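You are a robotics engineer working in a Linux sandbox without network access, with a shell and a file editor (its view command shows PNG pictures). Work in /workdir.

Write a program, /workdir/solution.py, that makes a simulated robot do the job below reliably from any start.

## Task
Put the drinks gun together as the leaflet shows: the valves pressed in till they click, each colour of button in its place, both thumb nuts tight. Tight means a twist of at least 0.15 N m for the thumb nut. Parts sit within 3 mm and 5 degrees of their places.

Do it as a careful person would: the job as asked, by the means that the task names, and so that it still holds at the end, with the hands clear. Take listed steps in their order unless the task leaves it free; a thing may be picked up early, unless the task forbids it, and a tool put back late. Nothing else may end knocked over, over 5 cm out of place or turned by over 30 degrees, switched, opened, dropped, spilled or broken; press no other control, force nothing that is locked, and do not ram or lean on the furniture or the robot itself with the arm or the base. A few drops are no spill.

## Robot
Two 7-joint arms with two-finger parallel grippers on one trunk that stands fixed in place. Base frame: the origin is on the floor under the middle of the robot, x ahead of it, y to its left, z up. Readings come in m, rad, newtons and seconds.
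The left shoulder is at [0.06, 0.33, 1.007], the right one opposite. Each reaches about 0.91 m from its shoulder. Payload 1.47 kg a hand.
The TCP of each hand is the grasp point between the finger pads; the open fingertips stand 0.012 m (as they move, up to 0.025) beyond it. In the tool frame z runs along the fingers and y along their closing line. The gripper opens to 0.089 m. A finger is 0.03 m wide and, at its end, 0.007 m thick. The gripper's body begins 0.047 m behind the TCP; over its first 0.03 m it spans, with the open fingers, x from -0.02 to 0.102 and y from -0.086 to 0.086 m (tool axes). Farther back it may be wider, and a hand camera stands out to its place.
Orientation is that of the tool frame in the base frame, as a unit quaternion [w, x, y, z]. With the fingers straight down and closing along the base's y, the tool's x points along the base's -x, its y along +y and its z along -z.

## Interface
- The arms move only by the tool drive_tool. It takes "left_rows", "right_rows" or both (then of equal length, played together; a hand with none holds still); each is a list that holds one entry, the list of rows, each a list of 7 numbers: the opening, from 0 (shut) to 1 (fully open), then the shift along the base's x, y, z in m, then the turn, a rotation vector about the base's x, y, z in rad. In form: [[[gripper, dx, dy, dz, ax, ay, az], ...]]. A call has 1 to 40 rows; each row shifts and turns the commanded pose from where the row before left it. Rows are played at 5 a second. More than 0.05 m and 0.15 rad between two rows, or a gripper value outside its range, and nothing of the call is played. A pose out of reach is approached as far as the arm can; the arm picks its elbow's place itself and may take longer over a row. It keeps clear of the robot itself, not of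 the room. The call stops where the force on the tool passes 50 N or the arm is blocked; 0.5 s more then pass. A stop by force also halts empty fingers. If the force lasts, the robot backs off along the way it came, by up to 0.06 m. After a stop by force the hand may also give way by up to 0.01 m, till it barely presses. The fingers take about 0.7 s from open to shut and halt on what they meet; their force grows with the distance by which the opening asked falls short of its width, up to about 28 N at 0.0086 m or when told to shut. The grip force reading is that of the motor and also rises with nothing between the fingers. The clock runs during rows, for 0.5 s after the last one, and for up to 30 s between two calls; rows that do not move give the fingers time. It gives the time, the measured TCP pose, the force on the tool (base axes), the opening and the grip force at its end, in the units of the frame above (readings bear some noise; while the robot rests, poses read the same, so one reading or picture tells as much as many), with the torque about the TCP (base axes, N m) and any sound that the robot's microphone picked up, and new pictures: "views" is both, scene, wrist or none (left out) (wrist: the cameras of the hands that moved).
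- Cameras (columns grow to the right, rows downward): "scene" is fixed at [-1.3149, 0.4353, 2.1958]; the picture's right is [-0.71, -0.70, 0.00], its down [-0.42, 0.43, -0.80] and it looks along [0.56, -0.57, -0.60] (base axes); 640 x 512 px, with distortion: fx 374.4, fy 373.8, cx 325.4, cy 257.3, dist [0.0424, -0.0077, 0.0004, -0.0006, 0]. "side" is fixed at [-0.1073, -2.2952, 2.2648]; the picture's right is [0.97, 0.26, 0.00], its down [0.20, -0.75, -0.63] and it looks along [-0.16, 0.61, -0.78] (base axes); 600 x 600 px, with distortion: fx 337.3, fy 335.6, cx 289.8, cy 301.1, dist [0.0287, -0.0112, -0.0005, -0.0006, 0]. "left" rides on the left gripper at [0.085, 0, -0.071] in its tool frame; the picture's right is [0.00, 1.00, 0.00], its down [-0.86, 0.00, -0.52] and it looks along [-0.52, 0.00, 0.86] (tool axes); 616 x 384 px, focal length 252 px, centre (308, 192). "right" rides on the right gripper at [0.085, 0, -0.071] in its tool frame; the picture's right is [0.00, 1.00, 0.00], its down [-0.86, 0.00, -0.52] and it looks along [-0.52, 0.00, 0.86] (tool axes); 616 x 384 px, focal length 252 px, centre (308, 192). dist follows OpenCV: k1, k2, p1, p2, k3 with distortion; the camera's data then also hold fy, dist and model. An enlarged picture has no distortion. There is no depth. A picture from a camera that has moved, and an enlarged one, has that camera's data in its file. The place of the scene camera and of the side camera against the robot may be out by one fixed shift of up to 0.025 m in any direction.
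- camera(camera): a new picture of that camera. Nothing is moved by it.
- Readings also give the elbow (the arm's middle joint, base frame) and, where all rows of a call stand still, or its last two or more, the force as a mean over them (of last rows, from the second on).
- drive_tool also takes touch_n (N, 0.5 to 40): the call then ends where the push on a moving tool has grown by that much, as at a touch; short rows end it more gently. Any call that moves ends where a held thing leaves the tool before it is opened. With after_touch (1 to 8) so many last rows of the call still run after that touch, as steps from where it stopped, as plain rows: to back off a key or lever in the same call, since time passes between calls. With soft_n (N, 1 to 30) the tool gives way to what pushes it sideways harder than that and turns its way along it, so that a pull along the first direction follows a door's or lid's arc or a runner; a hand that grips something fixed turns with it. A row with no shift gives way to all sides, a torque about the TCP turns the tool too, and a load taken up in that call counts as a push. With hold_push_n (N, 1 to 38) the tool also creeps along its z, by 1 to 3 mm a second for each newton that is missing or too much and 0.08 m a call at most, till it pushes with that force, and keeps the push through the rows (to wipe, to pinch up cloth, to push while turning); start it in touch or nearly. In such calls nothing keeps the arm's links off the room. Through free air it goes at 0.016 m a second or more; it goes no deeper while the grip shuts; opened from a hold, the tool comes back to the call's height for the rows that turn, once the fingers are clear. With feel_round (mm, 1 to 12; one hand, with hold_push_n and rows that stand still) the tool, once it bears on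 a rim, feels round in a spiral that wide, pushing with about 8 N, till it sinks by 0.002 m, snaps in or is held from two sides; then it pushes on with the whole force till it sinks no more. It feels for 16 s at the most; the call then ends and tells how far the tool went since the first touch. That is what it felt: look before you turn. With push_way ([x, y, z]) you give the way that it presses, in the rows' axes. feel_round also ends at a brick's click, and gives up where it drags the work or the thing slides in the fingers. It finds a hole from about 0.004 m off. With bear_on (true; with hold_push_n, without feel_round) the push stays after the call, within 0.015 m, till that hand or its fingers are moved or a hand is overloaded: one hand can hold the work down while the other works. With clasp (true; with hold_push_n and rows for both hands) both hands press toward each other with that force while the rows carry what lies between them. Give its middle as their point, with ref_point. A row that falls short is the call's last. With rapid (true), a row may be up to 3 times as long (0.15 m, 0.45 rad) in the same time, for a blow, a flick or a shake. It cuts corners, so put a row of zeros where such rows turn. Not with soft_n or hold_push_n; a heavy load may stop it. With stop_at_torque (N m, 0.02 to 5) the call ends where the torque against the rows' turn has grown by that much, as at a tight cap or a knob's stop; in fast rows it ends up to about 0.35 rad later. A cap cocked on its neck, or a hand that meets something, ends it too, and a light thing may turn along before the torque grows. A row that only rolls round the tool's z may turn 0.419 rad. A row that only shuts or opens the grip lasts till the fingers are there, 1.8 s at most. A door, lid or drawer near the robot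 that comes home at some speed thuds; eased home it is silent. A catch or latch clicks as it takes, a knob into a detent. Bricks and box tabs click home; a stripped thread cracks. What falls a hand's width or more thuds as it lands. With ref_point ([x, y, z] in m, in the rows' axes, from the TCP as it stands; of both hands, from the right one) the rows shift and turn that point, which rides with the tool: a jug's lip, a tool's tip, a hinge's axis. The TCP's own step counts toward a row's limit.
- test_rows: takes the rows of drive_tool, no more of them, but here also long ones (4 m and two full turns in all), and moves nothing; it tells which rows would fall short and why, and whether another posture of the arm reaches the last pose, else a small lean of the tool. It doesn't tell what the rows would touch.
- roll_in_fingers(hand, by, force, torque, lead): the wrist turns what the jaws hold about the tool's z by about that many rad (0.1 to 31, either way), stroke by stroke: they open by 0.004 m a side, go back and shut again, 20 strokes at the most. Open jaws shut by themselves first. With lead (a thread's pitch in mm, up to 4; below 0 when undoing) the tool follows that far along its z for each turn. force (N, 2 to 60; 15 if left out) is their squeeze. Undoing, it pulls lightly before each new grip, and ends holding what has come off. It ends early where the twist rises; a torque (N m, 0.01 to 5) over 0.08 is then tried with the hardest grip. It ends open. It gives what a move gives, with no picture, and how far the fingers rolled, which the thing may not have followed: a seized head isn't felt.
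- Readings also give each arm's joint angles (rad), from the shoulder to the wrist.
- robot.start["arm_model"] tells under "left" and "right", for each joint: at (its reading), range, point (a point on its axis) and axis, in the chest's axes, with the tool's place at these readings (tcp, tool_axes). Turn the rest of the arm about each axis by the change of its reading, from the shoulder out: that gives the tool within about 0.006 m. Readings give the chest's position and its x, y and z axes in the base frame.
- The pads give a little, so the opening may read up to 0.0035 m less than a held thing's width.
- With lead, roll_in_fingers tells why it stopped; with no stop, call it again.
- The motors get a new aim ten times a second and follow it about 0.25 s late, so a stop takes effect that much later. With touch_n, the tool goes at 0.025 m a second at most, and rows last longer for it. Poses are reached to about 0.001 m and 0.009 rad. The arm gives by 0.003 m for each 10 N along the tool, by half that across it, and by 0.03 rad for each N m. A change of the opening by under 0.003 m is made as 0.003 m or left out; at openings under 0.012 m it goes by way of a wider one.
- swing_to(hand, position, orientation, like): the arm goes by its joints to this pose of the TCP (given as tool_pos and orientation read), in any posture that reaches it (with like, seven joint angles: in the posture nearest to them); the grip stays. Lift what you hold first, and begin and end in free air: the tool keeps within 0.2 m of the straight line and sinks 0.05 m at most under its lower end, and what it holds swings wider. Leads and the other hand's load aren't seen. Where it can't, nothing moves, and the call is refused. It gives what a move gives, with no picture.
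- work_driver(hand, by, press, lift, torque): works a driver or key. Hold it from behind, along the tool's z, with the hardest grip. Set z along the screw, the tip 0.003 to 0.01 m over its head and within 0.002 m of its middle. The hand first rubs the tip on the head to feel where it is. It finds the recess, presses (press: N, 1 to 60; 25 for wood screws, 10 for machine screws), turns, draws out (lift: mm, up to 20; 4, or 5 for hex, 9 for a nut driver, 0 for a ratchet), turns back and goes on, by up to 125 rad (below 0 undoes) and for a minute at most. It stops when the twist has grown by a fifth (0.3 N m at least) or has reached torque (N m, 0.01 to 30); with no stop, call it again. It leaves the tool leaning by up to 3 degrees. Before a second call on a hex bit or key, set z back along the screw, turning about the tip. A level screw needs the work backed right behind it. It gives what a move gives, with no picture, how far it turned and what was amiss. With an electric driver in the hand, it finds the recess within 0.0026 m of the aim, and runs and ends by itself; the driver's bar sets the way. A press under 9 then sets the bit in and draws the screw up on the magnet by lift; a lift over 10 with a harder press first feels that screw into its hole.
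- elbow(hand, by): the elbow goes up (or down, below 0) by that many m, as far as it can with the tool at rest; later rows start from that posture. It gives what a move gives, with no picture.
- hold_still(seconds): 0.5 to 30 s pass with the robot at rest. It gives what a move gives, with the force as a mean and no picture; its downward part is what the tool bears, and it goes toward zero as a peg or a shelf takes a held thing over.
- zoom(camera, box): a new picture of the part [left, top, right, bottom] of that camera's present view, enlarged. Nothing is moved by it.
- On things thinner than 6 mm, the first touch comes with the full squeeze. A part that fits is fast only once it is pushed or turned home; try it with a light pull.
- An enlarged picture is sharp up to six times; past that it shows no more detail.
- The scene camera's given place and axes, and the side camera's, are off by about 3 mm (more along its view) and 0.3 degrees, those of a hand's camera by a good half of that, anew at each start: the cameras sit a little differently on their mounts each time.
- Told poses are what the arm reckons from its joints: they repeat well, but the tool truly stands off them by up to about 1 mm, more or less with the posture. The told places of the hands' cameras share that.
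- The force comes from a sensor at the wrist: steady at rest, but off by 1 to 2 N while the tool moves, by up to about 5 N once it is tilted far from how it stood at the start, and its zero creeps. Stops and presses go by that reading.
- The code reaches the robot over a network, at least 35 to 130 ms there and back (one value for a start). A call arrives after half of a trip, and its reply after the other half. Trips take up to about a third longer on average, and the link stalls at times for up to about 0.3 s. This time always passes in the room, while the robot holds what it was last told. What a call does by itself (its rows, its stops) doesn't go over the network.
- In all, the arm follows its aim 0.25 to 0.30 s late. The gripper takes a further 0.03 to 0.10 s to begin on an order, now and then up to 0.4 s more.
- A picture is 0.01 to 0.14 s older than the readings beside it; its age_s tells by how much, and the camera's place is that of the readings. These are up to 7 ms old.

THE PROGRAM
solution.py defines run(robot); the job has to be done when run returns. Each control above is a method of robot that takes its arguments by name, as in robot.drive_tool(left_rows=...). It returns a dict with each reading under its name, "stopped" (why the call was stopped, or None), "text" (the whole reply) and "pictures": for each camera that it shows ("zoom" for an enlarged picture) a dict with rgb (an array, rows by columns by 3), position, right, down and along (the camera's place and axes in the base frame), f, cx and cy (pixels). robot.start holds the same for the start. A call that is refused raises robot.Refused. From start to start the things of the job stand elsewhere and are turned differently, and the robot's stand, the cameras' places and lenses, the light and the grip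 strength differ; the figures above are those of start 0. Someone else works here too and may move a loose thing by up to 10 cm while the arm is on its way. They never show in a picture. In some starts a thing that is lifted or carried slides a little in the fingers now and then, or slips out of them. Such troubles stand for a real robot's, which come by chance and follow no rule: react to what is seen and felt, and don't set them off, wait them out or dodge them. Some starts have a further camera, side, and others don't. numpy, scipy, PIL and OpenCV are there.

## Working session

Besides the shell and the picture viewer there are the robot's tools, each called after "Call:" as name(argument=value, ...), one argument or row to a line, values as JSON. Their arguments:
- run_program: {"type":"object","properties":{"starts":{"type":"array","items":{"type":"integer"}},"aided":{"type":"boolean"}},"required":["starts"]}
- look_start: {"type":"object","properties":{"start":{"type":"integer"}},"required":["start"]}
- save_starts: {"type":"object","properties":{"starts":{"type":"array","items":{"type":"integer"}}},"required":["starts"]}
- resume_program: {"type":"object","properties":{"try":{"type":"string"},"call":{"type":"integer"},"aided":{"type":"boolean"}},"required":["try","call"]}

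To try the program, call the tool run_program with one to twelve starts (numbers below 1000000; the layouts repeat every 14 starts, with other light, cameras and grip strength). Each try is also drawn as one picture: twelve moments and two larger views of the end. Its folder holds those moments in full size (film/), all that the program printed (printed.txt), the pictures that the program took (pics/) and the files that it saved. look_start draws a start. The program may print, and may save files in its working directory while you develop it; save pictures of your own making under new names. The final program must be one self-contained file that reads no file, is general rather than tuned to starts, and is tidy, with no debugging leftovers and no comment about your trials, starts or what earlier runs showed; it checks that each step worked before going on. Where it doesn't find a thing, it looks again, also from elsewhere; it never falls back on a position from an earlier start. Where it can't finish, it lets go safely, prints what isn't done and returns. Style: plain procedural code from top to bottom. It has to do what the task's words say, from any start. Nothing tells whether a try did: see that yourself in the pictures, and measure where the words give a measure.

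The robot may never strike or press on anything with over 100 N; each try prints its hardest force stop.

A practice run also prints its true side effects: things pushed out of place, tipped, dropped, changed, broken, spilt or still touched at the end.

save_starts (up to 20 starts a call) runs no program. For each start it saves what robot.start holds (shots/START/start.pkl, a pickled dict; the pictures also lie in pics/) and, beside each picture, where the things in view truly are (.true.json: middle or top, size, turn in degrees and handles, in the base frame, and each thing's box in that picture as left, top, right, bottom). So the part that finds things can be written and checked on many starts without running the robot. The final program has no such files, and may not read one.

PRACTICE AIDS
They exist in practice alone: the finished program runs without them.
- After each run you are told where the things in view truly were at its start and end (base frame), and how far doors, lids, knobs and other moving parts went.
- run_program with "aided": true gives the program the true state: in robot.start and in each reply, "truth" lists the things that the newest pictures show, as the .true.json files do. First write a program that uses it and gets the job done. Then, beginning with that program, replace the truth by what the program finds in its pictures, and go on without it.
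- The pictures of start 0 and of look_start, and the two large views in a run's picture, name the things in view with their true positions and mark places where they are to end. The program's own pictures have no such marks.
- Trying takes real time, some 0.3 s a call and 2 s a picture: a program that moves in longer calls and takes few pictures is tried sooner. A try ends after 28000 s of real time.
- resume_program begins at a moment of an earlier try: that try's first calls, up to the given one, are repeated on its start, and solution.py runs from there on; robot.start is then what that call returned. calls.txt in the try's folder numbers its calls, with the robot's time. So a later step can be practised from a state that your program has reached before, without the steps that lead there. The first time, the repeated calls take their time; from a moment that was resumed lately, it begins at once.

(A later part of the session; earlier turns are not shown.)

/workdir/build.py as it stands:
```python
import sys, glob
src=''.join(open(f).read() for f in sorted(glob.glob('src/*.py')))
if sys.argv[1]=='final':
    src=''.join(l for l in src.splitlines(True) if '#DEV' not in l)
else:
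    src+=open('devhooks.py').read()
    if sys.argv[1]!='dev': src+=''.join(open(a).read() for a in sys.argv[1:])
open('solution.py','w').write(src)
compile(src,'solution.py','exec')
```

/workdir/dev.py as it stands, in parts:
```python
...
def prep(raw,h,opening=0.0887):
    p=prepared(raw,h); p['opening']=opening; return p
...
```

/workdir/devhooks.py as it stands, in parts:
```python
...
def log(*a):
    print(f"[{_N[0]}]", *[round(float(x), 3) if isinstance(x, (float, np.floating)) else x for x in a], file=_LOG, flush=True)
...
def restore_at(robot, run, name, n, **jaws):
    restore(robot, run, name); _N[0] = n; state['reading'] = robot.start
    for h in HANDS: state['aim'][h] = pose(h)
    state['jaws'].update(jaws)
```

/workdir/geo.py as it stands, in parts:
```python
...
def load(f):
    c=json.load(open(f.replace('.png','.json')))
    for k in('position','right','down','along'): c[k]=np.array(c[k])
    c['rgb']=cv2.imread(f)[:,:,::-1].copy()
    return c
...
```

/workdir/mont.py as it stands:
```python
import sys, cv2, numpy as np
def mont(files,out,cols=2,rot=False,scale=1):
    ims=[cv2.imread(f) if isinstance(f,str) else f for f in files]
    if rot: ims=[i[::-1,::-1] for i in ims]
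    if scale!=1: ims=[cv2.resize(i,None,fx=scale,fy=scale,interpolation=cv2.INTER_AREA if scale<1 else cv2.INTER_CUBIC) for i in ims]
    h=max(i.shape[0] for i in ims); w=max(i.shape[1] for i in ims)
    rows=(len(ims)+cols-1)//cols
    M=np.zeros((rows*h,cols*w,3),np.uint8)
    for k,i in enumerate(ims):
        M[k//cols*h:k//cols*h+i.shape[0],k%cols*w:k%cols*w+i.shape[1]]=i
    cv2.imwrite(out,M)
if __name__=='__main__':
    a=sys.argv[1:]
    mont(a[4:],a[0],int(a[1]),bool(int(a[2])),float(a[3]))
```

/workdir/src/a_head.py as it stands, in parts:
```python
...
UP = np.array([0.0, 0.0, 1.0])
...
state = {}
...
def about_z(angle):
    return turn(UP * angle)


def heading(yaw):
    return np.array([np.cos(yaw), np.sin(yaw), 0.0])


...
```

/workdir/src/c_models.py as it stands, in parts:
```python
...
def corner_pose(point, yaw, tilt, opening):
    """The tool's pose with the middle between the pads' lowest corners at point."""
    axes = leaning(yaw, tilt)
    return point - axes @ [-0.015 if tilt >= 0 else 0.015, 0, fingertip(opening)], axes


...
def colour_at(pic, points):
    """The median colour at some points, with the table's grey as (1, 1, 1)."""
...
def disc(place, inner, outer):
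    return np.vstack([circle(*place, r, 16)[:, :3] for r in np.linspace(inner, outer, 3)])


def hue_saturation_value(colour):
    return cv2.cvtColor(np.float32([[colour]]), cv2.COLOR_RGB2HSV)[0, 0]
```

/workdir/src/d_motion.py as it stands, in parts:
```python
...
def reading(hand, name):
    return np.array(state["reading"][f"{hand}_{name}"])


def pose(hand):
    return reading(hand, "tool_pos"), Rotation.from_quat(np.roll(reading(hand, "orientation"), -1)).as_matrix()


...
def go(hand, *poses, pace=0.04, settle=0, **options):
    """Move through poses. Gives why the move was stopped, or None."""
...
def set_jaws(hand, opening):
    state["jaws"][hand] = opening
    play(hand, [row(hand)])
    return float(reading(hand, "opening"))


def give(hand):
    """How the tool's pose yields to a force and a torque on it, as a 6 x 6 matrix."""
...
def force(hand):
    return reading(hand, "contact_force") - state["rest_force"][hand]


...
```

```bash
cd /workdir; ./L | grep -E 'pivot|test|STROKE|heard' | cut -c1-260
```

```text
[364] pivot [804.95 13.9 824.67]
[368] pivot [805.3 14.6 824.67] 0.585
[372] STROKE 0 -0.294 -0.3 [0.01 0.06 0.04] [-0.3 -0.1 0.6] None
[376] STROKE 1 -0.289 -0.1 [ 0.03 -0.02 0.03] [-0.4 0.3 -1. ] None
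[380] STROKE 2 -0.294 0.0 [0. 0.1 0.03] [-0.4 0.3 0.9] None
[384] STROKE 3 -0.296 -0.5 [-0.03 0.06 0.06] [-0.5 0.2 1.3] None
[388] STROKE 4 -0.292 -0.3 [0.02 0.09 0.06] [-0.5 -0.2 0.8] None
[392] STROKE 5 -0.295 -0.1 [-0.02 0.03 0.03] [-0.9 -0.1 0.9] None
[396] STROKE 6 -0.293 -0.5 [0.02 0.08 0.04] [-0.4 0.3 1.1] None
[400] STROKE 7 -0.297 -0.1 [0.04 0.05 0.08] [-0.7 -0.3 0.9] None
[404] STROKE 8 -0.296 -0.2 [-0.03 0.1 0.07] [1.2 1.5 0.8] None
[408] STROKE 9 -0.292 -0.4 [0. 0.04 0.14] [-2. 0.2 0.9] None
[412] STROKE 10 -0.299 -0.1 [-0.03 -0.01 0.07] [0.2 1.3 0.6] None
[416] STROKE 11 -0.298 -0.4 [-0.01 0. 0.07] [0.2 0.3 0.5] None
[420] STROKE 12 -0.298 -0.1 [-0.03 0.1 0.12] [-0.8 0.2 0.9] None
[424] STROKE 13 -0.296 -0.1 [-0.01 0. 0.06] [-0.7 0.5 0.6] None
[428] STROKE 14 -0.294 -0.3 [-0.05 0.02 0.08] [-0.8 0.8 0.4] None
[432] STROKE 15 -0.296 -0.3 [0.03 0.06 0.07] [0. 0.8 0.8] None
[436] STROKE 16 -0.297 0.0 [-0.06 0.13 0.07] [0.6 0.8 1. ] None
[440] STROKE 17 -0.299 0.1 [0. 0.06 0.11] [3.8 1.6 0.6] None
[444] STROKE 18 -0.303 -0.2 [-0.05 0.03 0.06] [4.4 1.9 0.5] None
[448] STROKE 19 -0.295 -0.2 [-0.04 0.07 -0.01] [0.8 0.6 1.2] None
[452] STROKE 20 -0.296 -0.2 [-0.07 0.04 0.07] [3.7 1.8 0.5] None
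[456] STROKE 21 -0.296 -0.3 [-0.09 0.05 0.11] [3.4 1.9 0.5] None
[460] STROKE 22 -0.295 -0.1 [0. 0.07 0.07] [0.8 0.6 1. ] None
[464] STROKE 23 -0.301 -0.2 [ 0.02 -0.02 0.15] [2.9 1.7 0.5] None
[468] STROKE 24 -0.298 -0.2 [-0.08 0.03 0.11] [-0.5 0.6 1.3] None
[472] STROKE 25 0.754 -0.1 [-0.02 0.08 -0.02] [ 0. -0.1 0.5] stopped in row 6 (right hand): the torque grew by the amount asked; the commanded pose is now the measured one
[476] STROKE 26 0.611 0.1 [-0.03 0.02 -0.15] [0.2 2.1 0.5] stopped in row 6 (right hand): the torque grew by the amount asked; the commanded pose is now the measured one
[480] STROKE 27 -0.297 0.2 [-0.04 0.05 0.17] [-1.1 -0.2 0.6] None
[484] STROKE 28 -0.293 0.1 [-0.06 -0.01 0.21] [-1. -0.4 0.8] None
[488] STROKE 29 -0.3 0.2 [-0.01 0.01 0.18] [-0.5 0.2 0.2] None
[492] STROKE 30 -0.295 -0.2 [0.03 0. 0.21] [2.2 1. 0.6] None
[496] STROKE 31 -0.294 0.1 [0.08 0.03 0.15] [ 0.7 -0.6 0.8] None
[500] STROKE 32 -0.29 -0.3 [0.05 0.03 0.24] [ 1.1 -1.2 0.7] None
[504] STROKE 33 -0.287 -0.3 [-0.09 0.1 0.14] [-1. 0. 1.4] None
[508] STROKE 34 -0.29 -0.1 [0.02 0.01 0.18] [-0.3 -0.2 0.6] None
[512] STROKE 35 -0.282 -0.4 [0.05 0.08 0.27] [-3.2 0. 1.6] None
[516] STROKE 36 -0.282 0.0 [0.11 0.05 0.33] [-2.1 -0.9 0.9] None
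[520] STROKE 37 -0.287 -0.4 [-0.01 0.15 0.24] [ 0.8 -1.3 1.2] None
[524] STROKE 38 -0.286 -0.1 [-0.03 0.06 0.15] [-0.8 -0.1 0.8] None
[528] STROKE 39 -0.274 -0.1 [-0.06 -0.03 0.25] [-0.4 -1. 1.1] None
```

```bash
cd /workdir; for r in runs/01[0-8]_start0; do echo $r $(stat -c '%y' $r/solution.py | cut -c12-19) $(ls -tr --time-style=+%T -l $r | awk 'NR>1{print $6}' | sed -n '1p;$p') $(ls -ld --time-style=+%T $r | awk '{print $6}') $(tail -1 $r/calls.txt); done; ls -l --time-style=+%T runs/018_start0; ./L | grep -E '^\[(46[89]|47[0-9]|48[0-4])\]' | grep -v -E 'miss|STROKE' | cut -c1-190
```

```text
runs/010_start0 22:37:12 00:00:00 22:40:31 22:40:31 62 114.7 s zoom
runs/011_start0 22:42:28 00:00:00 22:44:25 22:44:25 59 85.5 s zoom
runs/012_start0 22:46:51 00:00:00 22:51:11 22:51:11 148 218.7 s zoom
runs/013_start0 22:55:21 00:00:00 23:00:59 23:00:59 191 285.2 s drive_tool
runs/014_start0 23:01:46 00:00:00 23:03:38 23:03:38 206 302.5 s zoom
runs/015_start0 23:04:32 00:00:00 23:13:53 23:13:53 330 480.6 s zoom
runs/016_start0 23:15:21 00:00:00 23:24:47 23:24:47 364 529.7 s drive_tool
runs/017_start0 23:32:11 00:00:00 23:42:47 23:42:47 455 683.6 s drive_tool
runs/018_start0 23:44:47 00:00:00 00:12:09 00:12:09 530 927.7 s zoom
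total 1856
-rw-r--r-- 1 agent agent   11738 00:00:00 calls.txt
-rw-r--r-- 1 agent agent    5061 00:03:24 cp_tight1.pkl
-rw-r--r-- 1 agent agent    5059 00:03:44 cp_tight2.pkl
drwxr-xr-x 2 agent agent    4096 00:12:09 film
-rw-r--r-- 1 agent agent 1120406 00:00:00 film.png
-rw-r--r-- 1 agent agent   33167 00:11:42 log.txt
-rw-r--r-- 1 agent agent  334003 23:45:35 p0368.pkl
-rw-r--r-- 1 agent agent  330917 00:11:42 p0530.pkl
drwxr-xr-x 2 agent agent    4096 00:11:42 pics
-rw-r--r-- 1 agent agent       0 23:44:47 printed.txt
-rw-r--r-- 1 agent agent   29795 23:44:47 solution.py
[468] drive r 14 {'stop_at_torque': 0.2} t 770.5 [797.3 17.2 861.5] F [-0.4, 0.5, 0.7] M [-0.04, -0.11, 0.01] w 22.5 28.2 
[469] drive r 1 t 771.5 [797.2 17. 861. ] F [-0.59, 0.25, 0.07] M [-0.05, -0.1, -0.03] w 32.5 0.1 
[470] drive r 14 t 775.0 [800.6 8.1 861.1] F [-0.5, -0.1, -0.6] M [0.06, -0.11, -0.1] w 32.5 0.1 
[471] drive r 1 t 776.0 [802. 7.3 861.6] F [2.07, 0.3, -0.52] M [0.04, -0.17, -0.09] w 22.5 27.4 
[472] drive r 14 {'stop_at_torque': 0.2} t 777.6 [799.1 9.9 861.5] F [0.1, -0.2, -0.1] M [0.02, -0.09, -0.11] w 22.5 27.8 stopped in row 6 (right hand): the torque grew by the amount asked; 
[473] drive r 1 t 778.7 [799.6 9. 861.2] F [-0.49, 0.35, -0.19] M [-0.02, -0.1, -0.11] w 32.5 0.0 
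[473] CHECKPOINT tight1
[474] drive r 14 t 782.1 [802.6 6.7 858.2] F [-0.2, 0.2, -0.1] M [-0.02, -0.07, -0.07] w 32.5 0.0 
[475] drive r 1 t 783.2 [802.4 7. 858.2] F [-0.23, 0.15, -0.25] M [0.01, -0.08, -0.08] w 22.7 28.2 
[476] drive r 14 {'stop_at_torque': 0.35} t 785.5 [799.9 10.6 858.3] F [0.3, 2.0, -0.1] M [-0.02, -0.06, -0.23] w 22.7 28.0 stopped in row 6 (right hand): the torque grew by the amount asked
[477] drive r 1 t 786.5 [800. 10.5 858.4] F [-0.43, 0.21, -0.14] M [-0.03, -0.09, -0.08] w 32.5 0.0 
[477] CHECKPOINT tight2
[478] drive r 14 t 790.0 [802.1 7.9 859.2] F [-0.7, 0.0, -0.2] M [0.02, -0.12, -0.12] w 32.5 0.0 
[479] drive r 1 t 791.0 [802.3 7.6 859.2] F [-0.27, -0.19, -0.16] M [-0.03, -0.14, -0.09] w 22.7 27.7 
[480] drive r 14 {'stop_at_torque': 0.5} t 795.7 [798.9 16.5 859.4] F [-1.0, -0.3, 0.0] M [-0.07, -0.09, 0.08] w 22.5 27.7 
[481] drive r 1 t 796.7 [798.9 16.5 859.5] F [-0.74, -0.12, -0.09] M [-0.04, -0.1, -0.01] w 32.5 0.1 
[482] drive r 14 t 800.1 [802.5 8.3 859.4] F [-0.2, 0.3, -0.3] M [-0.02, -0.08, -0.09] w 32.5 0.1 
[483] drive r 1 t 801.2 [802.8 8.3 859.3] F [0.3, 0.35, -0.22] M [-0.02, -0.1, -0.15] w 22.5 28.0 
[484] drive r 14 {'stop_at_torque': 0.5} t 806.6 [798.8 16.6 859.4] F [-0.9, -0.5, 0.2] M [-0.08, -0.11, 0.06] w 22.5 28.1 
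```

```bash
cd /workdir; ls runs | head -20 | tr '\n' ' '; cat > x9.py <<'E'
def arc(start,pivot,angle,dz=0.0):
    n=int(np.ceil(abs(angle)/0.14)); p,a=start
    return [(pivot+about_z(angle*k/n)@(p-pivot)+UP*dz*k/n,about_z(angle*k/n)@a) for k in range(1,n+1)]
def run(robot):
    restore_at(robot,'016_start0','nut',364); h='right'; G=state['G']; held=state['held']
    state['aim'][h]=pose(h)[0]-give(h)[:3,:3]@force(h),pose(h)[1]
    p,a=pose(h); pivot=p+a@held
    go(h,(p-0.002*UP,a),*arc((p-0.002*UP,a),pivot,-0.4)); set_jaws(h,0.029)
    pivot=np.array([0.8053,0.0146,0.8247]); yaw=0.4; T=0.72
    c=pivot*[1,1,0]+UP*(G[2]+0.027); f=heading(yaw); l=heading(yaw+np.pi/2)
    at=lambda a,b,z=0,w=0.029: corner_pose(c+(a-0.001)*f+b*l+z*UP,yaw,T,w)
    log('give',give(h)[:3,:3]*1000, l@give(h)[:3,:3]@l*1000)
    def top():
        go(h,at(0,0),at(0,0,0.022)); state['jaws'][h]=0.012
        go(h,at(0,0,0.019,0.012),settle=1); go(h,at(0,0,0.006,0.012),pace=0.003,touch_n=2); log('TOP',(pose(h)[0]-at(0,0,0,0.012)[0])[2]*1000)
        go(h,at(0,0,0.022)); state['jaws'][h]=0.029; go(h,at(0,0,0.022),at(0,0,0))
    top()
    for side,n in ((0.006,4),(0.008,4),(0.006,4)):
        path=[]
        for k in range(n): path+=[at(-0.009,-side),at(0,-side),at(0.009,-side),at(0.009,side),at(0,side),at(-0.009,side)]
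        go(h,at(-0.009,0),*path); log('RUB',side,force(h),reading(h,'moment'))
        top()
E
python3 build.py xlib.py x9.py
```

```text
002_start0 003_start0 004_start0 005_start0 006_start0 007_start1 007_start10 007_start11 007_start13 007_start2 007_start3 007_start4 007_start5 007_start6 007_start7 007_start8 007_start9 008_start0 009_start0 010_start0 
```

Call:
resume_program(
  try="runs/016_start0",
  call=364,
)

```text
start 0: the program ran to its end; ended at 574 s after 25 calls; force stops 0; side effects: none; picture: runs/019_start0/film.png
truly, at the start (base frame, m): red button middle [0.535, -0.042, 0.738], turned -108.0 degrees; yellow button middle [0.514, -0.13, 0.738], turned -64.0 degrees; green button middle [0.626, -0.137, 0.738], turned -82.0 degrees; orange button middle [0.672, -0.19, 0.738], turned -81.0 degrees; white button middle [0.63, -0.049, 0.738], turned -108.0 degrees; blue button middle [0.564, -0.119, 0.738], turned -62.0 degrees; retainer plate middle [0.774, 0.139, 0.744], turned -87.0 degrees; face plate middle [0.744, -0.095, 0.747], turned -112.0 degrees; valve cartridge middle [0.568, 0.19, 0.749], turned -107.0 degrees; valve cartridge middle [0.556, 0.15, 0.749], turned -107.0 degrees; valve cartridge middle [0.544, 0.11, 0.749], turned -107.0 degrees; valve cartridge middle [0.609, 0.178, 0.749], turned -107.0 degrees; valve cartridge middle [0.597, 0.138, 0.749], turned -107.0 degrees; valve cartridge middle [0.584, 0.098, 0.749], turned -107.0 degrees; thumb nut middle [0.68, 0.097, 0.741], turned -66.0 degrees; thumb nut middle [0.716, -0.183, 0.741], turned -116.0 degrees
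truly, at the end (base frame, m): red button middle [0.779, 0.028, 0.819], turned -64.0 degrees; yellow button middle [0.779, 0.003, 0.819], turned -38.0 degrees; green button middle [0.754, 0.027, 0.819], turned -58.0 degrees; orange button middle [0.754, 0.003, 0.819], turned -57.0 degrees; retainer plate middle [0.754, 0.016, 0.806], turned -90.0 degrees; face plate middle [0.754, 0.015, 0.814], turned -90.0 degrees; thumb nut middle [0.68, 0.097, 0.741], turned -66.0 degrees; thumb nut middle [0.806, 0.015, 0.833], turned -28.0 degrees; drinks gun middle [0.682, 0.015, 0.785], turned -90.0 degrees; plate rest middle [0.744, -0.095, 0.736], turned -112.0 degrees; plate rest middle [0.774, 0.139, 0.736], turned -87.0 degrees; leaflet middle [0.987, 0.045, 0.863], turned -84.0 degrees; valve rack middle [0.576, 0.144, 0.737], turned -107.0 degrees; label feeder middle [0.731, 0.355, 0.767], turned -90.0 degrees; shipping label middle [0.698, 0.355, 0.805], turned -90.0 degrees
```

```bash
cd /workdir; ./L | grep -v miss | cut -c1-200 | grep -E 'give|TOP|RUB|drive r 2[0-9]|^ '
```

```text
[366] give [[ 0.51 -0.35 0.2 ]
 [-0.35 1.01 0.11]
 [ 0.2 0.11 1.2 ]] 1.187
[369] TOP 16.772
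[372] drive r 25 t 544.3 [790.8 13.3 858.9] F [2.1, -1.8, -0.1] M [-0.01, -0.07, -0.04] w 29.5 1.3 
[372] RUB 0.006 [ 2. -1.7 0.5] [-0.01 -0.07 -0.04]
[375] TOP 15.872
[378] drive r 25 t 555.6 [790.5 13.3 859.4] F [2.5, -2.6, 0.3] M [-0.02, -0.1, -0.05] w 30.0 1.6 
[378] RUB 0.008 [ 2.4 -2.5 0.9] [-0.02 -0.1 -0.05]
[381] TOP 14.772
[384] drive r 25 t 567.0 [790.4 12.9 859.3] F [2.2, -1.9, 0.1] M [-0.02, -0.09, -0.04] w 29.5 1.1 
[384] RUB 0.006 [ 2.1 -1.8 0.7] [-0.02 -0.09 -0.04]
[387] TOP 13.872
```

```bash
cd /workdir; for r in runs/007_*; do echo $r $(stat -c '%y' $r/solution.py | cut -c12-19) $(stat -c '%y' $r | cut -c12-19) $(tail -1 $r/calls.txt); done | sort -k2; nproc; free -g | head -2; python3 - <<'E'
import pickle,numpy as np
for s in range(14):
    try: d=pickle.load(open(f'/workdir/data/s{s}.pkl','rb'))
    except Exception as e: continue
    t=d['truth']
    print(s,type(t), [(x['name'],x['centre'],x['size'],x['yaw']) for x in t if x['name'] in('leaflet','label feeder','valve rack','plate rest')][:5] if s in(1,2) else '')
E
```

```text
runs/007_start7 22:25:04 22:25:41 22 30.0 s drive_tool
runs/007_start13 22:25:05 22:25:26 14 13.5 s drive_tool
runs/007_start4 22:25:05 22:25:42 22 30.1 s drive_tool
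runs/007_start2 22:25:06 22:25:44 22 33.5 s drive_tool
runs/007_start3 22:25:21 22:25:57 22 29.7 s drive_tool
runs/007_start8 22:25:22 22:25:57 22 31.9 s drive_tool
runs/007_start1 22:25:23 22:25:58 22 31.5 s drive_tool
runs/007_start11 22:25:23 22:26:00 22 33.0 s drive_tool
runs/007_start10 22:25:36 22:26:08 22 29.6 s drive_tool
runs/007_start6 22:25:38 22:26:12 22 31.5 s drive_tool
runs/007_start5 22:25:39 22:26:13 22 33.5 s drive_tool
runs/007_start9 22:25:40 22:26:12 22 31.3 s drive_tool
2
               total        used        free      shared  buff/cache   available
Mem:               3           0           3           0           0           3
1 <class 'list'> []
2 <class 'list'> []
3 <class 'list'> 
4 <class 'list'> 
5 <class 'list'> 
6 <class 'list'> 
7 <class 'list'> 
8 <class 'list'> 
9 <class 'list'> 
10 <class 'list'> 
11 <class 'list'> 
13 <class 'list'> 
```

```bash
cd /workdir; cat > t5.py <<'E'
from dev import *
import json
for s in range(14):
    T={}
    for f in glob.glob(f'shots/{s}/pics/*.true.json'):
        for t in json.load(open(f))['things']: T[t['name']+str(t['centre'])]=t
    print(s,[(t['name'],t['centre'],t['size'],t['yaw']) for t in T.values() if not any(k in t['name'] for k in('button','cartridge','nut','r plate','e plate'))] if s in (0,13) else '')
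d=pickle.load(open('data/s1.pkl','rb'))
for k,v in d.items():
    if k!='truth': print(k,v['rgb'].shape,round(v['f']),np.round(v['position'],3),np.round(v['along'],2))
print([(t['name'],t['size']) for t in d['truth']][-6:])
for s in [1,2,3,4,5,6,7,8,9,10,11,13]:
    d=pickle.load(open(f'data/s{s}.pkl','rb')); p=prep(d['left_survey'],'left'); q=prep(d['right_survey'],'right'); out=[]
    for t in d['truth']:
        if any(k in t['name'] for k in('button','nut')) or ('cartridge' in t['name'] and not any('va' in o for o in out)):
            c=np.array(t['centre']); c[2]=t['foot_top_z'][1]; r=t['size'][0]/2
            pic=p if c[1]>0.05 else q
            col=colour_at(pic,disc(c,0.5*r,0.75*r) if 'cart' not in t['name'] else disc(c,0.001,0.003)); h=hue_saturation_value(col)
            out.append(f"{t['name'][:2]} {h[0]:.0f} {h[1]:.2f} {h[2]:.1f}")
    print(s,' | '.join(out))
E
python3 t5.py
```

```text
0 []
1 
2 
3 
4 
5 
6 
7 
8 
9 
10 
11 
12 
13 []
left_survey (384, 616, 3) 252 [0.63 0.06 1.07] [ 0.06  0.   -1.  ]
left_fingers (384, 616, 3) 504 [0.63 0.06 1.07] [ 0.06  0.   -1.  ]
left_leaflet (384, 616, 3) 630 [ 0.73 -0.07  1.09] [ 0.61  0.   -0.79]
left_gun (384, 616, 3) 504 [0.73 0.01 0.99] [ 0.11 -0.01 -0.99]
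left_gunwide (384, 616, 3) 252 [0.73 0.01 0.99] [ 0.11 -0.01 -0.99]
right_survey (384, 616, 3) 252 [ 0.64 -0.04  1.07] [ 0.06  0.   -1.  ]
right_fingers (384, 616, 3) 504 [ 0.64 -0.04  1.07] [ 0.06  0.   -1.  ]
right_gun (384, 616, 3) 504 [0.74 0.01 0.99] [ 0.11  0.   -0.99]
right_gunwide (384, 616, 3) 252 [0.74 0.01 0.99] [ 0.11  0.   -0.99]
[('valve cartridge', [0.014, 0.014, 0.031]), ('valve cartridge', [0.014, 0.014, 0.031]), ('valve cartridge', [0.014, 0.014, 0.031]), ('valve cartridge', [0.014, 0.014, 0.031]), ('thumb nut', [0.023, 0.023, 0.022]), ('thumb nut', [0.023, 0.023, 0.022])]
1 re 360 0.57 1.2 | ye 49 0.65 1.8 | gr 129 0.36 1.2 | or 213 0.24 1.3 | wh 210 0.05 1.7 | bl 226 0.49 1.5 | va 217 0.16 0.5 | th 44 0.76 0.7 | th 47 0.65 1.6
2 re 2 0.43 1.5 | ye 218 0.21 0.8 | gr 127 0.32 1.1 | or 24 0.62 1.6 | wh 341 0.02 1.8 | bl 225 0.56 1.2 | va 229 0.06 0.3 | th 40 0.83 0.7 | th 44 0.66 1.6
3 re 4 0.50 1.4 | ye 47 0.64 2.1 | gr 121 0.30 1.3 | or 24 0.63 1.8 | wh 47 0.06 1.7 | bl 232 0.36 1.6 | va 44 0.11 1.6 | th 38 0.87 0.6 | th 42 0.73 1.7
4 re 1 0.50 1.4 | ye 220 0.19 0.5 | gr 129 0.42 1.1 | or 25 0.68 1.8 | wh 36 0.01 1.8 | bl 229 0.37 1.6 | va 227 0.06 0.3 | th 39 0.88 0.6 | th 46 0.66 1.6
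5 re 359 0.41 1.3 | ye 48 0.57 1.9 | gr 131 0.32 1.1 | or 24 0.61 1.8 | wh 264 0.00 1.7 | bl 227 0.60 1.1 | va 221 0.12 0.4 | th 39 0.87 0.6 | th 42 0.70 1.6
6 re 2 0.48 1.3 | ye 214 0.18 0.5 | gr 124 0.32 1.0 | or 18 0.50 1.7 | wh 70 0.02 1.8 | bl 227 0.39 1.4 | va 226 0.08 0.3 | th 40 0.83 0.9 | th 44 0.68 1.5
7 re 3 0.35 1.4 | ye 22 0.09 0.2 | gr 120 0.10 1.1 | or 22 0.64 1.7 | wh 24 0.04 1.6 | bl 239 0.14 1.5 | va 40 0.14 1.6 | th 41 0.78 0.9 | th 42 0.70 1.7
8 re 1 0.59 1.4 | ye 46 0.63 1.8 | gr 128 0.36 1.1 | or 17 0.48 1.8 | wh 25 0.04 1.7 | bl 227 0.54 1.3 | va 216 0.23 1.2 | th 40 0.81 0.7 | th 43 0.69 1.5
9 re 1 0.50 1.5 | ye 34 0.08 0.2 | gr 126 0.40 1.1 | or 20 0.42 2.0 | wh 38 0.03 1.8 | bl 226 0.59 1.4 | va 39 0.14 1.6 | th 39 0.90 0.6 | th 42 0.73 1.9
10 re 4 0.49 1.5 | ye 49 0.71 1.9 | gr 124 0.39 1.1 | or 277 0.01 0.3 | wh 54 0.04 1.7 | bl 228 0.49 1.4 | va 40 0.14 1.6 | th 39 0.90 0.6 | th 43 0.71 1.5
11 re 360 0.38 1.4 | ye 221 0.09 0.3 | gr 119 0.28 1.2 | or 18 0.40 1.8 | wh 357 0.02 1.8 | bl 236 0.28 1.6 | va 222 0.16 0.4 | th 41 0.76 0.8 | th 42 0.68 1.5Traceback (most recent call last):
  File "/workdir/t5.py", line 13, in <module>
    d=pickle.load(open(f'data/s{s}.pkl','rb')); p=prep(d['left_survey'],'left'); q=prep(d['right_survey'],'right'); out=[]
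                                                                                        ~^^^^^^^^^^^^^^^^
KeyError: 'right_survey'
```

```bash
cd /workdir && ls -la . src data && cat src/a_head.py src/b_vis.py
```

```text
.:
total 156
drwxr-xr-x  8 agent agent  4096 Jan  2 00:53 .
drwxr-xr-x 22 root  root   4096 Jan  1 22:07 ..
-rwxr-xr-x  1 agent agent   131 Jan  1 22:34 L
-rw-r--r--  1 agent agent   366 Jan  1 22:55 build.py
drwxr-xr-x  2 agent agent  4096 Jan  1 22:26 data
-rw-r--r--  1 agent agent  1840 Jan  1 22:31 dev.py
-rw-r--r--  1 agent agent  2459 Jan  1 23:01 devhooks.py
-rw-r--r--  1 agent agent  2014 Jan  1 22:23 geo.py
-rw-r--r--  1 agent agent  2861 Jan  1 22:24 lib0.py
-rw-r--r--  1 agent agent   693 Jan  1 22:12 mont.py
drwxr-xr-x  2 agent agent  4096 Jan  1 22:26 pics
drwxr-xr-x 31 agent agent  4096 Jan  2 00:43 runs
drwxr-xr-x 16 agent agent  4096 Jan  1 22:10 shots
-rw-r--r--  1 agent agent   291 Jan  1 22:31 show.py
-rw-r--r--  1 agent agent 29736 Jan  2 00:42 solution.py
drwxr-xr-x  2 agent agent  4096 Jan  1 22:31 src
drwxr-xr-x  3 agent agent  4096 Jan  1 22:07 start0
-rw-r--r--  1 agent agent  2506 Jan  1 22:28 t1.py
-rw-r--r--  1 agent agent   954 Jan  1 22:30 t2.py
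-rw-r--r--  1 agent agent  1216 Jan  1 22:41 t3.py
-rw-r--r--  1 agent agent  1069 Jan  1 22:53 t4.py
-rw-r--r--  1 agent agent  1267 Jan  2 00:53 t5.py
-rw-r--r--  1 agent agent  2541 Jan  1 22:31 x1.py
-rw-r--r--  1 agent agent  2158 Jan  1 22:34 x2.py
-rw-r--r--  1 agent agent  2037 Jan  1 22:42 x3.py
-rw-r--r--  1 agent agent  2341 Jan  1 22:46 x4.py
-rw-r--r--  1 agent agent   402 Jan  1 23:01 x5.py
-rw-r--r--  1 agent agent  1386 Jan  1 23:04 x6.py
-rw-r--r--  1 agent agent  1556 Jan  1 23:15 x7.py
-rw-r--r--  1 agent agent  1389 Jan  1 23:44 x8.py
-rw-r--r--  1 agent agent  1330 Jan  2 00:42 x9.py
-rw-r--r--  1 agent agent  3718 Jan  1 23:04 xlib.py

data:
total 72208
drwxr-xr-x 2 agent agent    4096 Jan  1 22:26 .
drwxr-xr-x 8 agent agent    4096 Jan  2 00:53 ..
-rw-r--r-- 1 agent agent 6394135 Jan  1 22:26 s1.pkl
-rw-r--r-- 1 agent agent 6394135 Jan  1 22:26 s10.pkl
-rw-r--r-- 1 agent agent 6394135 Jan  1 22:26 s11.pkl
-rw-r--r-- 1 agent agent 3553416 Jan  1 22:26 s13.pkl
-rw-r--r-- 1 agent agent 6394135 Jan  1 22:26 s2.pkl
-rw-r--r-- 1 agent agent 6394135 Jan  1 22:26 s3.pkl
-rw-r--r-- 1 agent agent 6394135 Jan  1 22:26 s4.pkl
-rw-r--r-- 1 agent agent 6394135 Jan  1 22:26 s5.pkl
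-rw-r--r-- 1 agent agent 6394135 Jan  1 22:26 s6.pkl
-rw-r--r-- 1 agent agent 6394135 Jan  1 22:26 s7.pkl
-rw-r--r-- 1 agent agent 6394135 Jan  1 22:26 s8.pkl
-rw-r--r-- 1 agent agent 6394135 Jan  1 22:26 s9.pkl

src:
total 36
drwxr-xr-x 2 agent agent 4096 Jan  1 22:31 .
drwxr-xr-x 8 agent agent 4096 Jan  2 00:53 ..
-rw-r--r-- 1 agent agent 2563 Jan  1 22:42 a_head.py
-rw-r--r-- 1 agent agent 5813 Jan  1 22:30 b_vis.py
-rw-r--r-- 1 agent agent 7441 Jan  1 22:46 c_models.py
-rw-r--r-- 1 agent agent 6412 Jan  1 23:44 d_motion.py
"""Put the drinks gun together: valves, retainer plate, buttons, face plate, thumb nuts.

The hands work leaning forward with the camera on the upper side, so that it looks
straight down. Every part is measured just before it is taken, again in the fingers,
and once more in its place. Lengths are in metres, angles in radians.
"""
import itertools

import cv2
import numpy as np
from scipy.ndimage import maximum_filter
from scipy.optimize import least_squares, minimize
from scipy.spatial.transform import Rotation

MM = 0.001
UP = np.array([0.0, 0.0, 1.0])
HANDS = ("left", "right")

# The hand and its camera, in the tool frame.
FULL_OPENING = 0.0887
CAMERA_PLACE = np.array([0.085, 0.0, -0.071])
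CAMERA_AXES = np.array([[0.0, 1.0, 0.0], [-0.8563, 0.0, -0.5164], [-0.5164, 0.0, 0.8563]])
JOINT_STIFFNESS = np.array([1150.0, 1150, 770, 770, 770, 615, 615])
TOOL_GIVE = np.array([0.15, 0.15, 0.3]) * MM
EASY_POSTURE = [0.3, -0.3, 0.0, 2.1, 0.0, 1.0, 0.3]

# The kit. Round parts are stacks of (radius, bottom, top); the gun's frame has its origin in
# the middle of its top face, x from the handle to the far stud and y to the left.
TABLE_HEIGHT = 0.73
GUN_HEIGHT = 0.071
STACKS = {"valve": np.array([[7.0, 0, 16], [5.0, 16, 31]]) * MM,
          "button": np.array([[9.5, 0, 1.5], [8.0, 1.5, 17]]) * MM,
          "nut": np.array([[6.7, 0, 11], [11.5, 11, 22]]) * MM}
PLATES = {"retainer": {"thickness": 5 * MM, "hole": 5.9 * MM},
          "face": {"thickness": 10 * MM, "hole": 9.0 * MM}}
PLATE_HALF = np.array([62.0, 27.0]) * MM
BATTEN_HEIGHT = 12 * MM
VALVE_IN_RACK = 4 * MM
BORES = np.array([[x, y, 0.0] for x in (25, 0, -25) for y in (12.5, -12.5)]) * MM
LEAFLET_COLOURS = ("red", "yellow", "green", "orange", "white", "blue")
STUDS = np.array([[51.0, 0, 0], [-51.0, 0, 0]]) * MM
STUD_HEIGHT = 25 * MM

state = {}


# ---------------------------------------------------------------- geometry

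def turn(vector):
    return Rotation.from_rotvec(vector).as_matrix()


def about_z(angle):
    return turn(UP * angle)


def heading(yaw):
    return np.array([np.cos(yaw), np.sin(yaw), 0.0])


def wrap(angle, period=2 * np.pi):
    return (angle + period / 2) % period - period / 2


def unit(vectors):
    return vectors / np.linalg.norm(vectors, axis=-1, keepdims=True)


def leaning(yaw, tilt):
    """Tool axes: fingers down, their tips swung forward along yaw by tilt, the camera on top."""
    z = np.sin(tilt) * heading(yaw) - np.cos(tilt) * UP
    x = np.cos(tilt) * heading(yaw) + np.sin(tilt) * UP
    return np.column_stack([x, np.cross(z, x), z])


# ---------------------------------------------------------------- pictures

def prepared(raw, hand):
    """A hand camera's picture with the tool's pose and the camera's corrected place."""
    axes = np.array([raw["right"], raw["down"], raw["along"]], float)
    tool = Rotation.from_matrix(axes.T @ CAMERA_AXES).as_matrix()
    tcp = np.array(raw["position"]) - tool @ state["told_mount"][hand]
    return {"rgb": np.asarray(raw["rgb"], np.float32), "axes": axes, "f": raw["f"],
            "centre": np.array([raw["cx"], raw["cy"]]) - 0.5, "tool": tool, "tcp": tcp,
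            "eye": tcp + tool @ state["mount"][hand]}


def project(pic, points):
    seen = (points - pic["eye"]) @ pic["axes"].T
    return pic["centre"] + pic["f"] * seen[..., :2] / np.maximum(seen[..., 2:], 1e-3)


def on_level(pic, pixel, z):
    """The point at height z that is seen at a pixel."""
    ray = np.append((np.asarray(pixel) - pic["centre"]) / pic["f"], 1.0) @ pic["axes"]
    return pic["eye"] + ray * (z - pic["eye"][2]) / ray[2]


def sample(image, pixels):
    """Image values at an array of pixel places; zero outside the image."""
    flat = pixels.reshape(-1, 2).astype(np.float32)
    padded = np.resize(flat, (-(-len(flat) // 1024) * 1024, 2)).reshape(-1, 1024, 2)
    values = cv2.remap(image, padded, None, cv2.INTER_LINEAR)
    values = values.reshape((-1,) + image.shape[2:])[:len(flat)]
    return values.reshape(pixels.shape[:-1] + image.shape[2:])


def edge_tensor(rgb, blur):
    """Products of the relative colour gradients, in units of a just clear edge."""
    smooth = cv2.GaussianBlur(rgb, (0, 0), blur)
    window = 2 * int(3 * blur) + 3
    level = cv2.dilate(smooth.mean(axis=2), np.ones((window, window), np.uint8))
    level = cv2.blur(level, (window, window))[..., None] + np.float32(10)
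    gx = cv2.Sobel(smooth, cv2.CV_32F, 1, 0, ksize=1) / level
    gy = cv2.Sobel(smooth, cv2.CV_32F, 0, 1, ksize=1) / level
    tensor = np.dstack([(gx * gx).sum(2), (gx * gy).sum(2), (gy * gy).sum(2)])
    energy = tensor[..., 0] + tensor[..., 2]
    grain = np.sqrt(np.percentile(energy[energy > 0], 35)) if energy.any() else 0.0
    return tensor / np.float32(2.0 * grain + 0.05 / blur) ** 2


def edge_support(pic, points, tangents, blur):
    """How strongly the picture shows an edge at each model point, from 0 to 1."""
    if ("edges", blur) not in pic:
        pic["edges", blur] = edge_tensor(pic["rgb"], blur)
    pixels = project(pic, points)
    t = project(pic, points + 1e-4 * tangents) - pixels
    t /= np.linalg.norm(t, axis=-1, keepdims=True) + 1e-12
    j = sample(pic["edges", blur], pixels)
    across = j[..., 0] * t[..., 1] ** 2 - 2 * j[..., 1] * t[..., 0] * t[..., 1] + j[..., 2] * t[..., 0] ** 2
    along = j[..., 0] + j[..., 2] - across
    strength = np.sqrt(np.maximum(across - 3 * along, 0.0))
    return strength / (strength + 1.0)


def line(a, b, count):
    a, b = np.array(a, float), np.array(b, float)
    return np.hstack([np.linspace(a, b, count), np.tile(unit(b - a), (count, 1))])


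def circle(x, y, z, radius, count=36):
    a = np.arange(count) * 2 * np.pi / count
    zero = np.zeros(count)
    return np.column_stack([x + radius * np.cos(a), y + radius * np.sin(a), z + zero,
                            -np.sin(a), np.cos(a), zero])


def moved(model, place, axes):
    return np.hstack([model[:, :3] @ axes.T + place, model[:, 3:] @ axes.T])


def fit_edges(pic, model, pivot, freedoms, step=0.5 * MM):
    """Move an edge model (rows of point and tangent) till it lies on the picture's edges.

    freedoms: (shift direction, turn axis, range) each, one of the two being zero.
    Gives the shift, the turn about pivot and the edges' mean support.
    """
    arms, tangents = model[:, :3] - pivot, model[:, 3:]
    shifts = np.array([f[0] for f in freedoms], float)
    spins = np.array([f[1] for f in freedoms], float)
    limits = np.array([f[2] for f in freedoms])
    sight = unit(pivot - pic["eye"])
    motion = shifts[:, None] + np.cross(spins[:, None], arms[None])
    rays = unit(model[:, :3] - pic["eye"])
    steps = step / np.linalg.norm(np.cross(motion, rays[None]), axis=2).max(axis=1).clip(1e-3)
    pixel = (pivot - pic["eye"]) @ pic["axes"][2] / pic["f"]

    def scores(trials, blur):
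        rotations = Rotation.from_rotvec(trials @ spins).as_matrix().transpose(0, 2, 1)
        points = arms @ rotations + (pivot + trials @ shifts)[:, None]
        return edge_support(pic, points, tangents @ rotations, blur).mean(axis=1)

    coarse = float(np.clip(round(0.6 * step / pixel, 1), 1.0, 5.0))
    fine = float(np.clip(round(0.12 * MM / pixel, 1), 1.0, 2.0))
    grid = np.array(list(itertools.product(*[np.linspace(-r, r, 2 * int(np.ceil(r / s)) + 1)
                                             for r, s in zip(limits, steps)])))
    values = np.concatenate([scores(part, coarse) for part in np.array_split(grid, 1 + len(grid) // 1500)])
    best, best_value, tried = None, -1.0, []
    for start in grid[np.argsort(-values)[:200]]:
        if len(tried) == 4:
            break
        if any(np.abs((start - other) / steps).max() < 1.5 for other in tried):
            continue
        tried.append(start)
        around = np.array(list(itertools.product((-1.0, 0.0, 1.0), repeat=len(freedoms)))) * steps
        for scale in (0.6, 0.4, 0.3, 0.2, 0.15, 0.1, 0.07, 0.05, 0.03):
            trials = np.clip(start + scale * around, -limits - steps, limits + steps)
            local = scores(trials, fine)
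            start = trials[np.argmax(local)]
        if local.max() > best_value:
            best, best_value = start, float(local.max())
    return best @ shifts, turn(best @ spins), best_value


def slide(direction, limit):
    return direction, np.zeros(3), limit


def spin(axis, limit):
    return np.zeros(3), axis, limit
```

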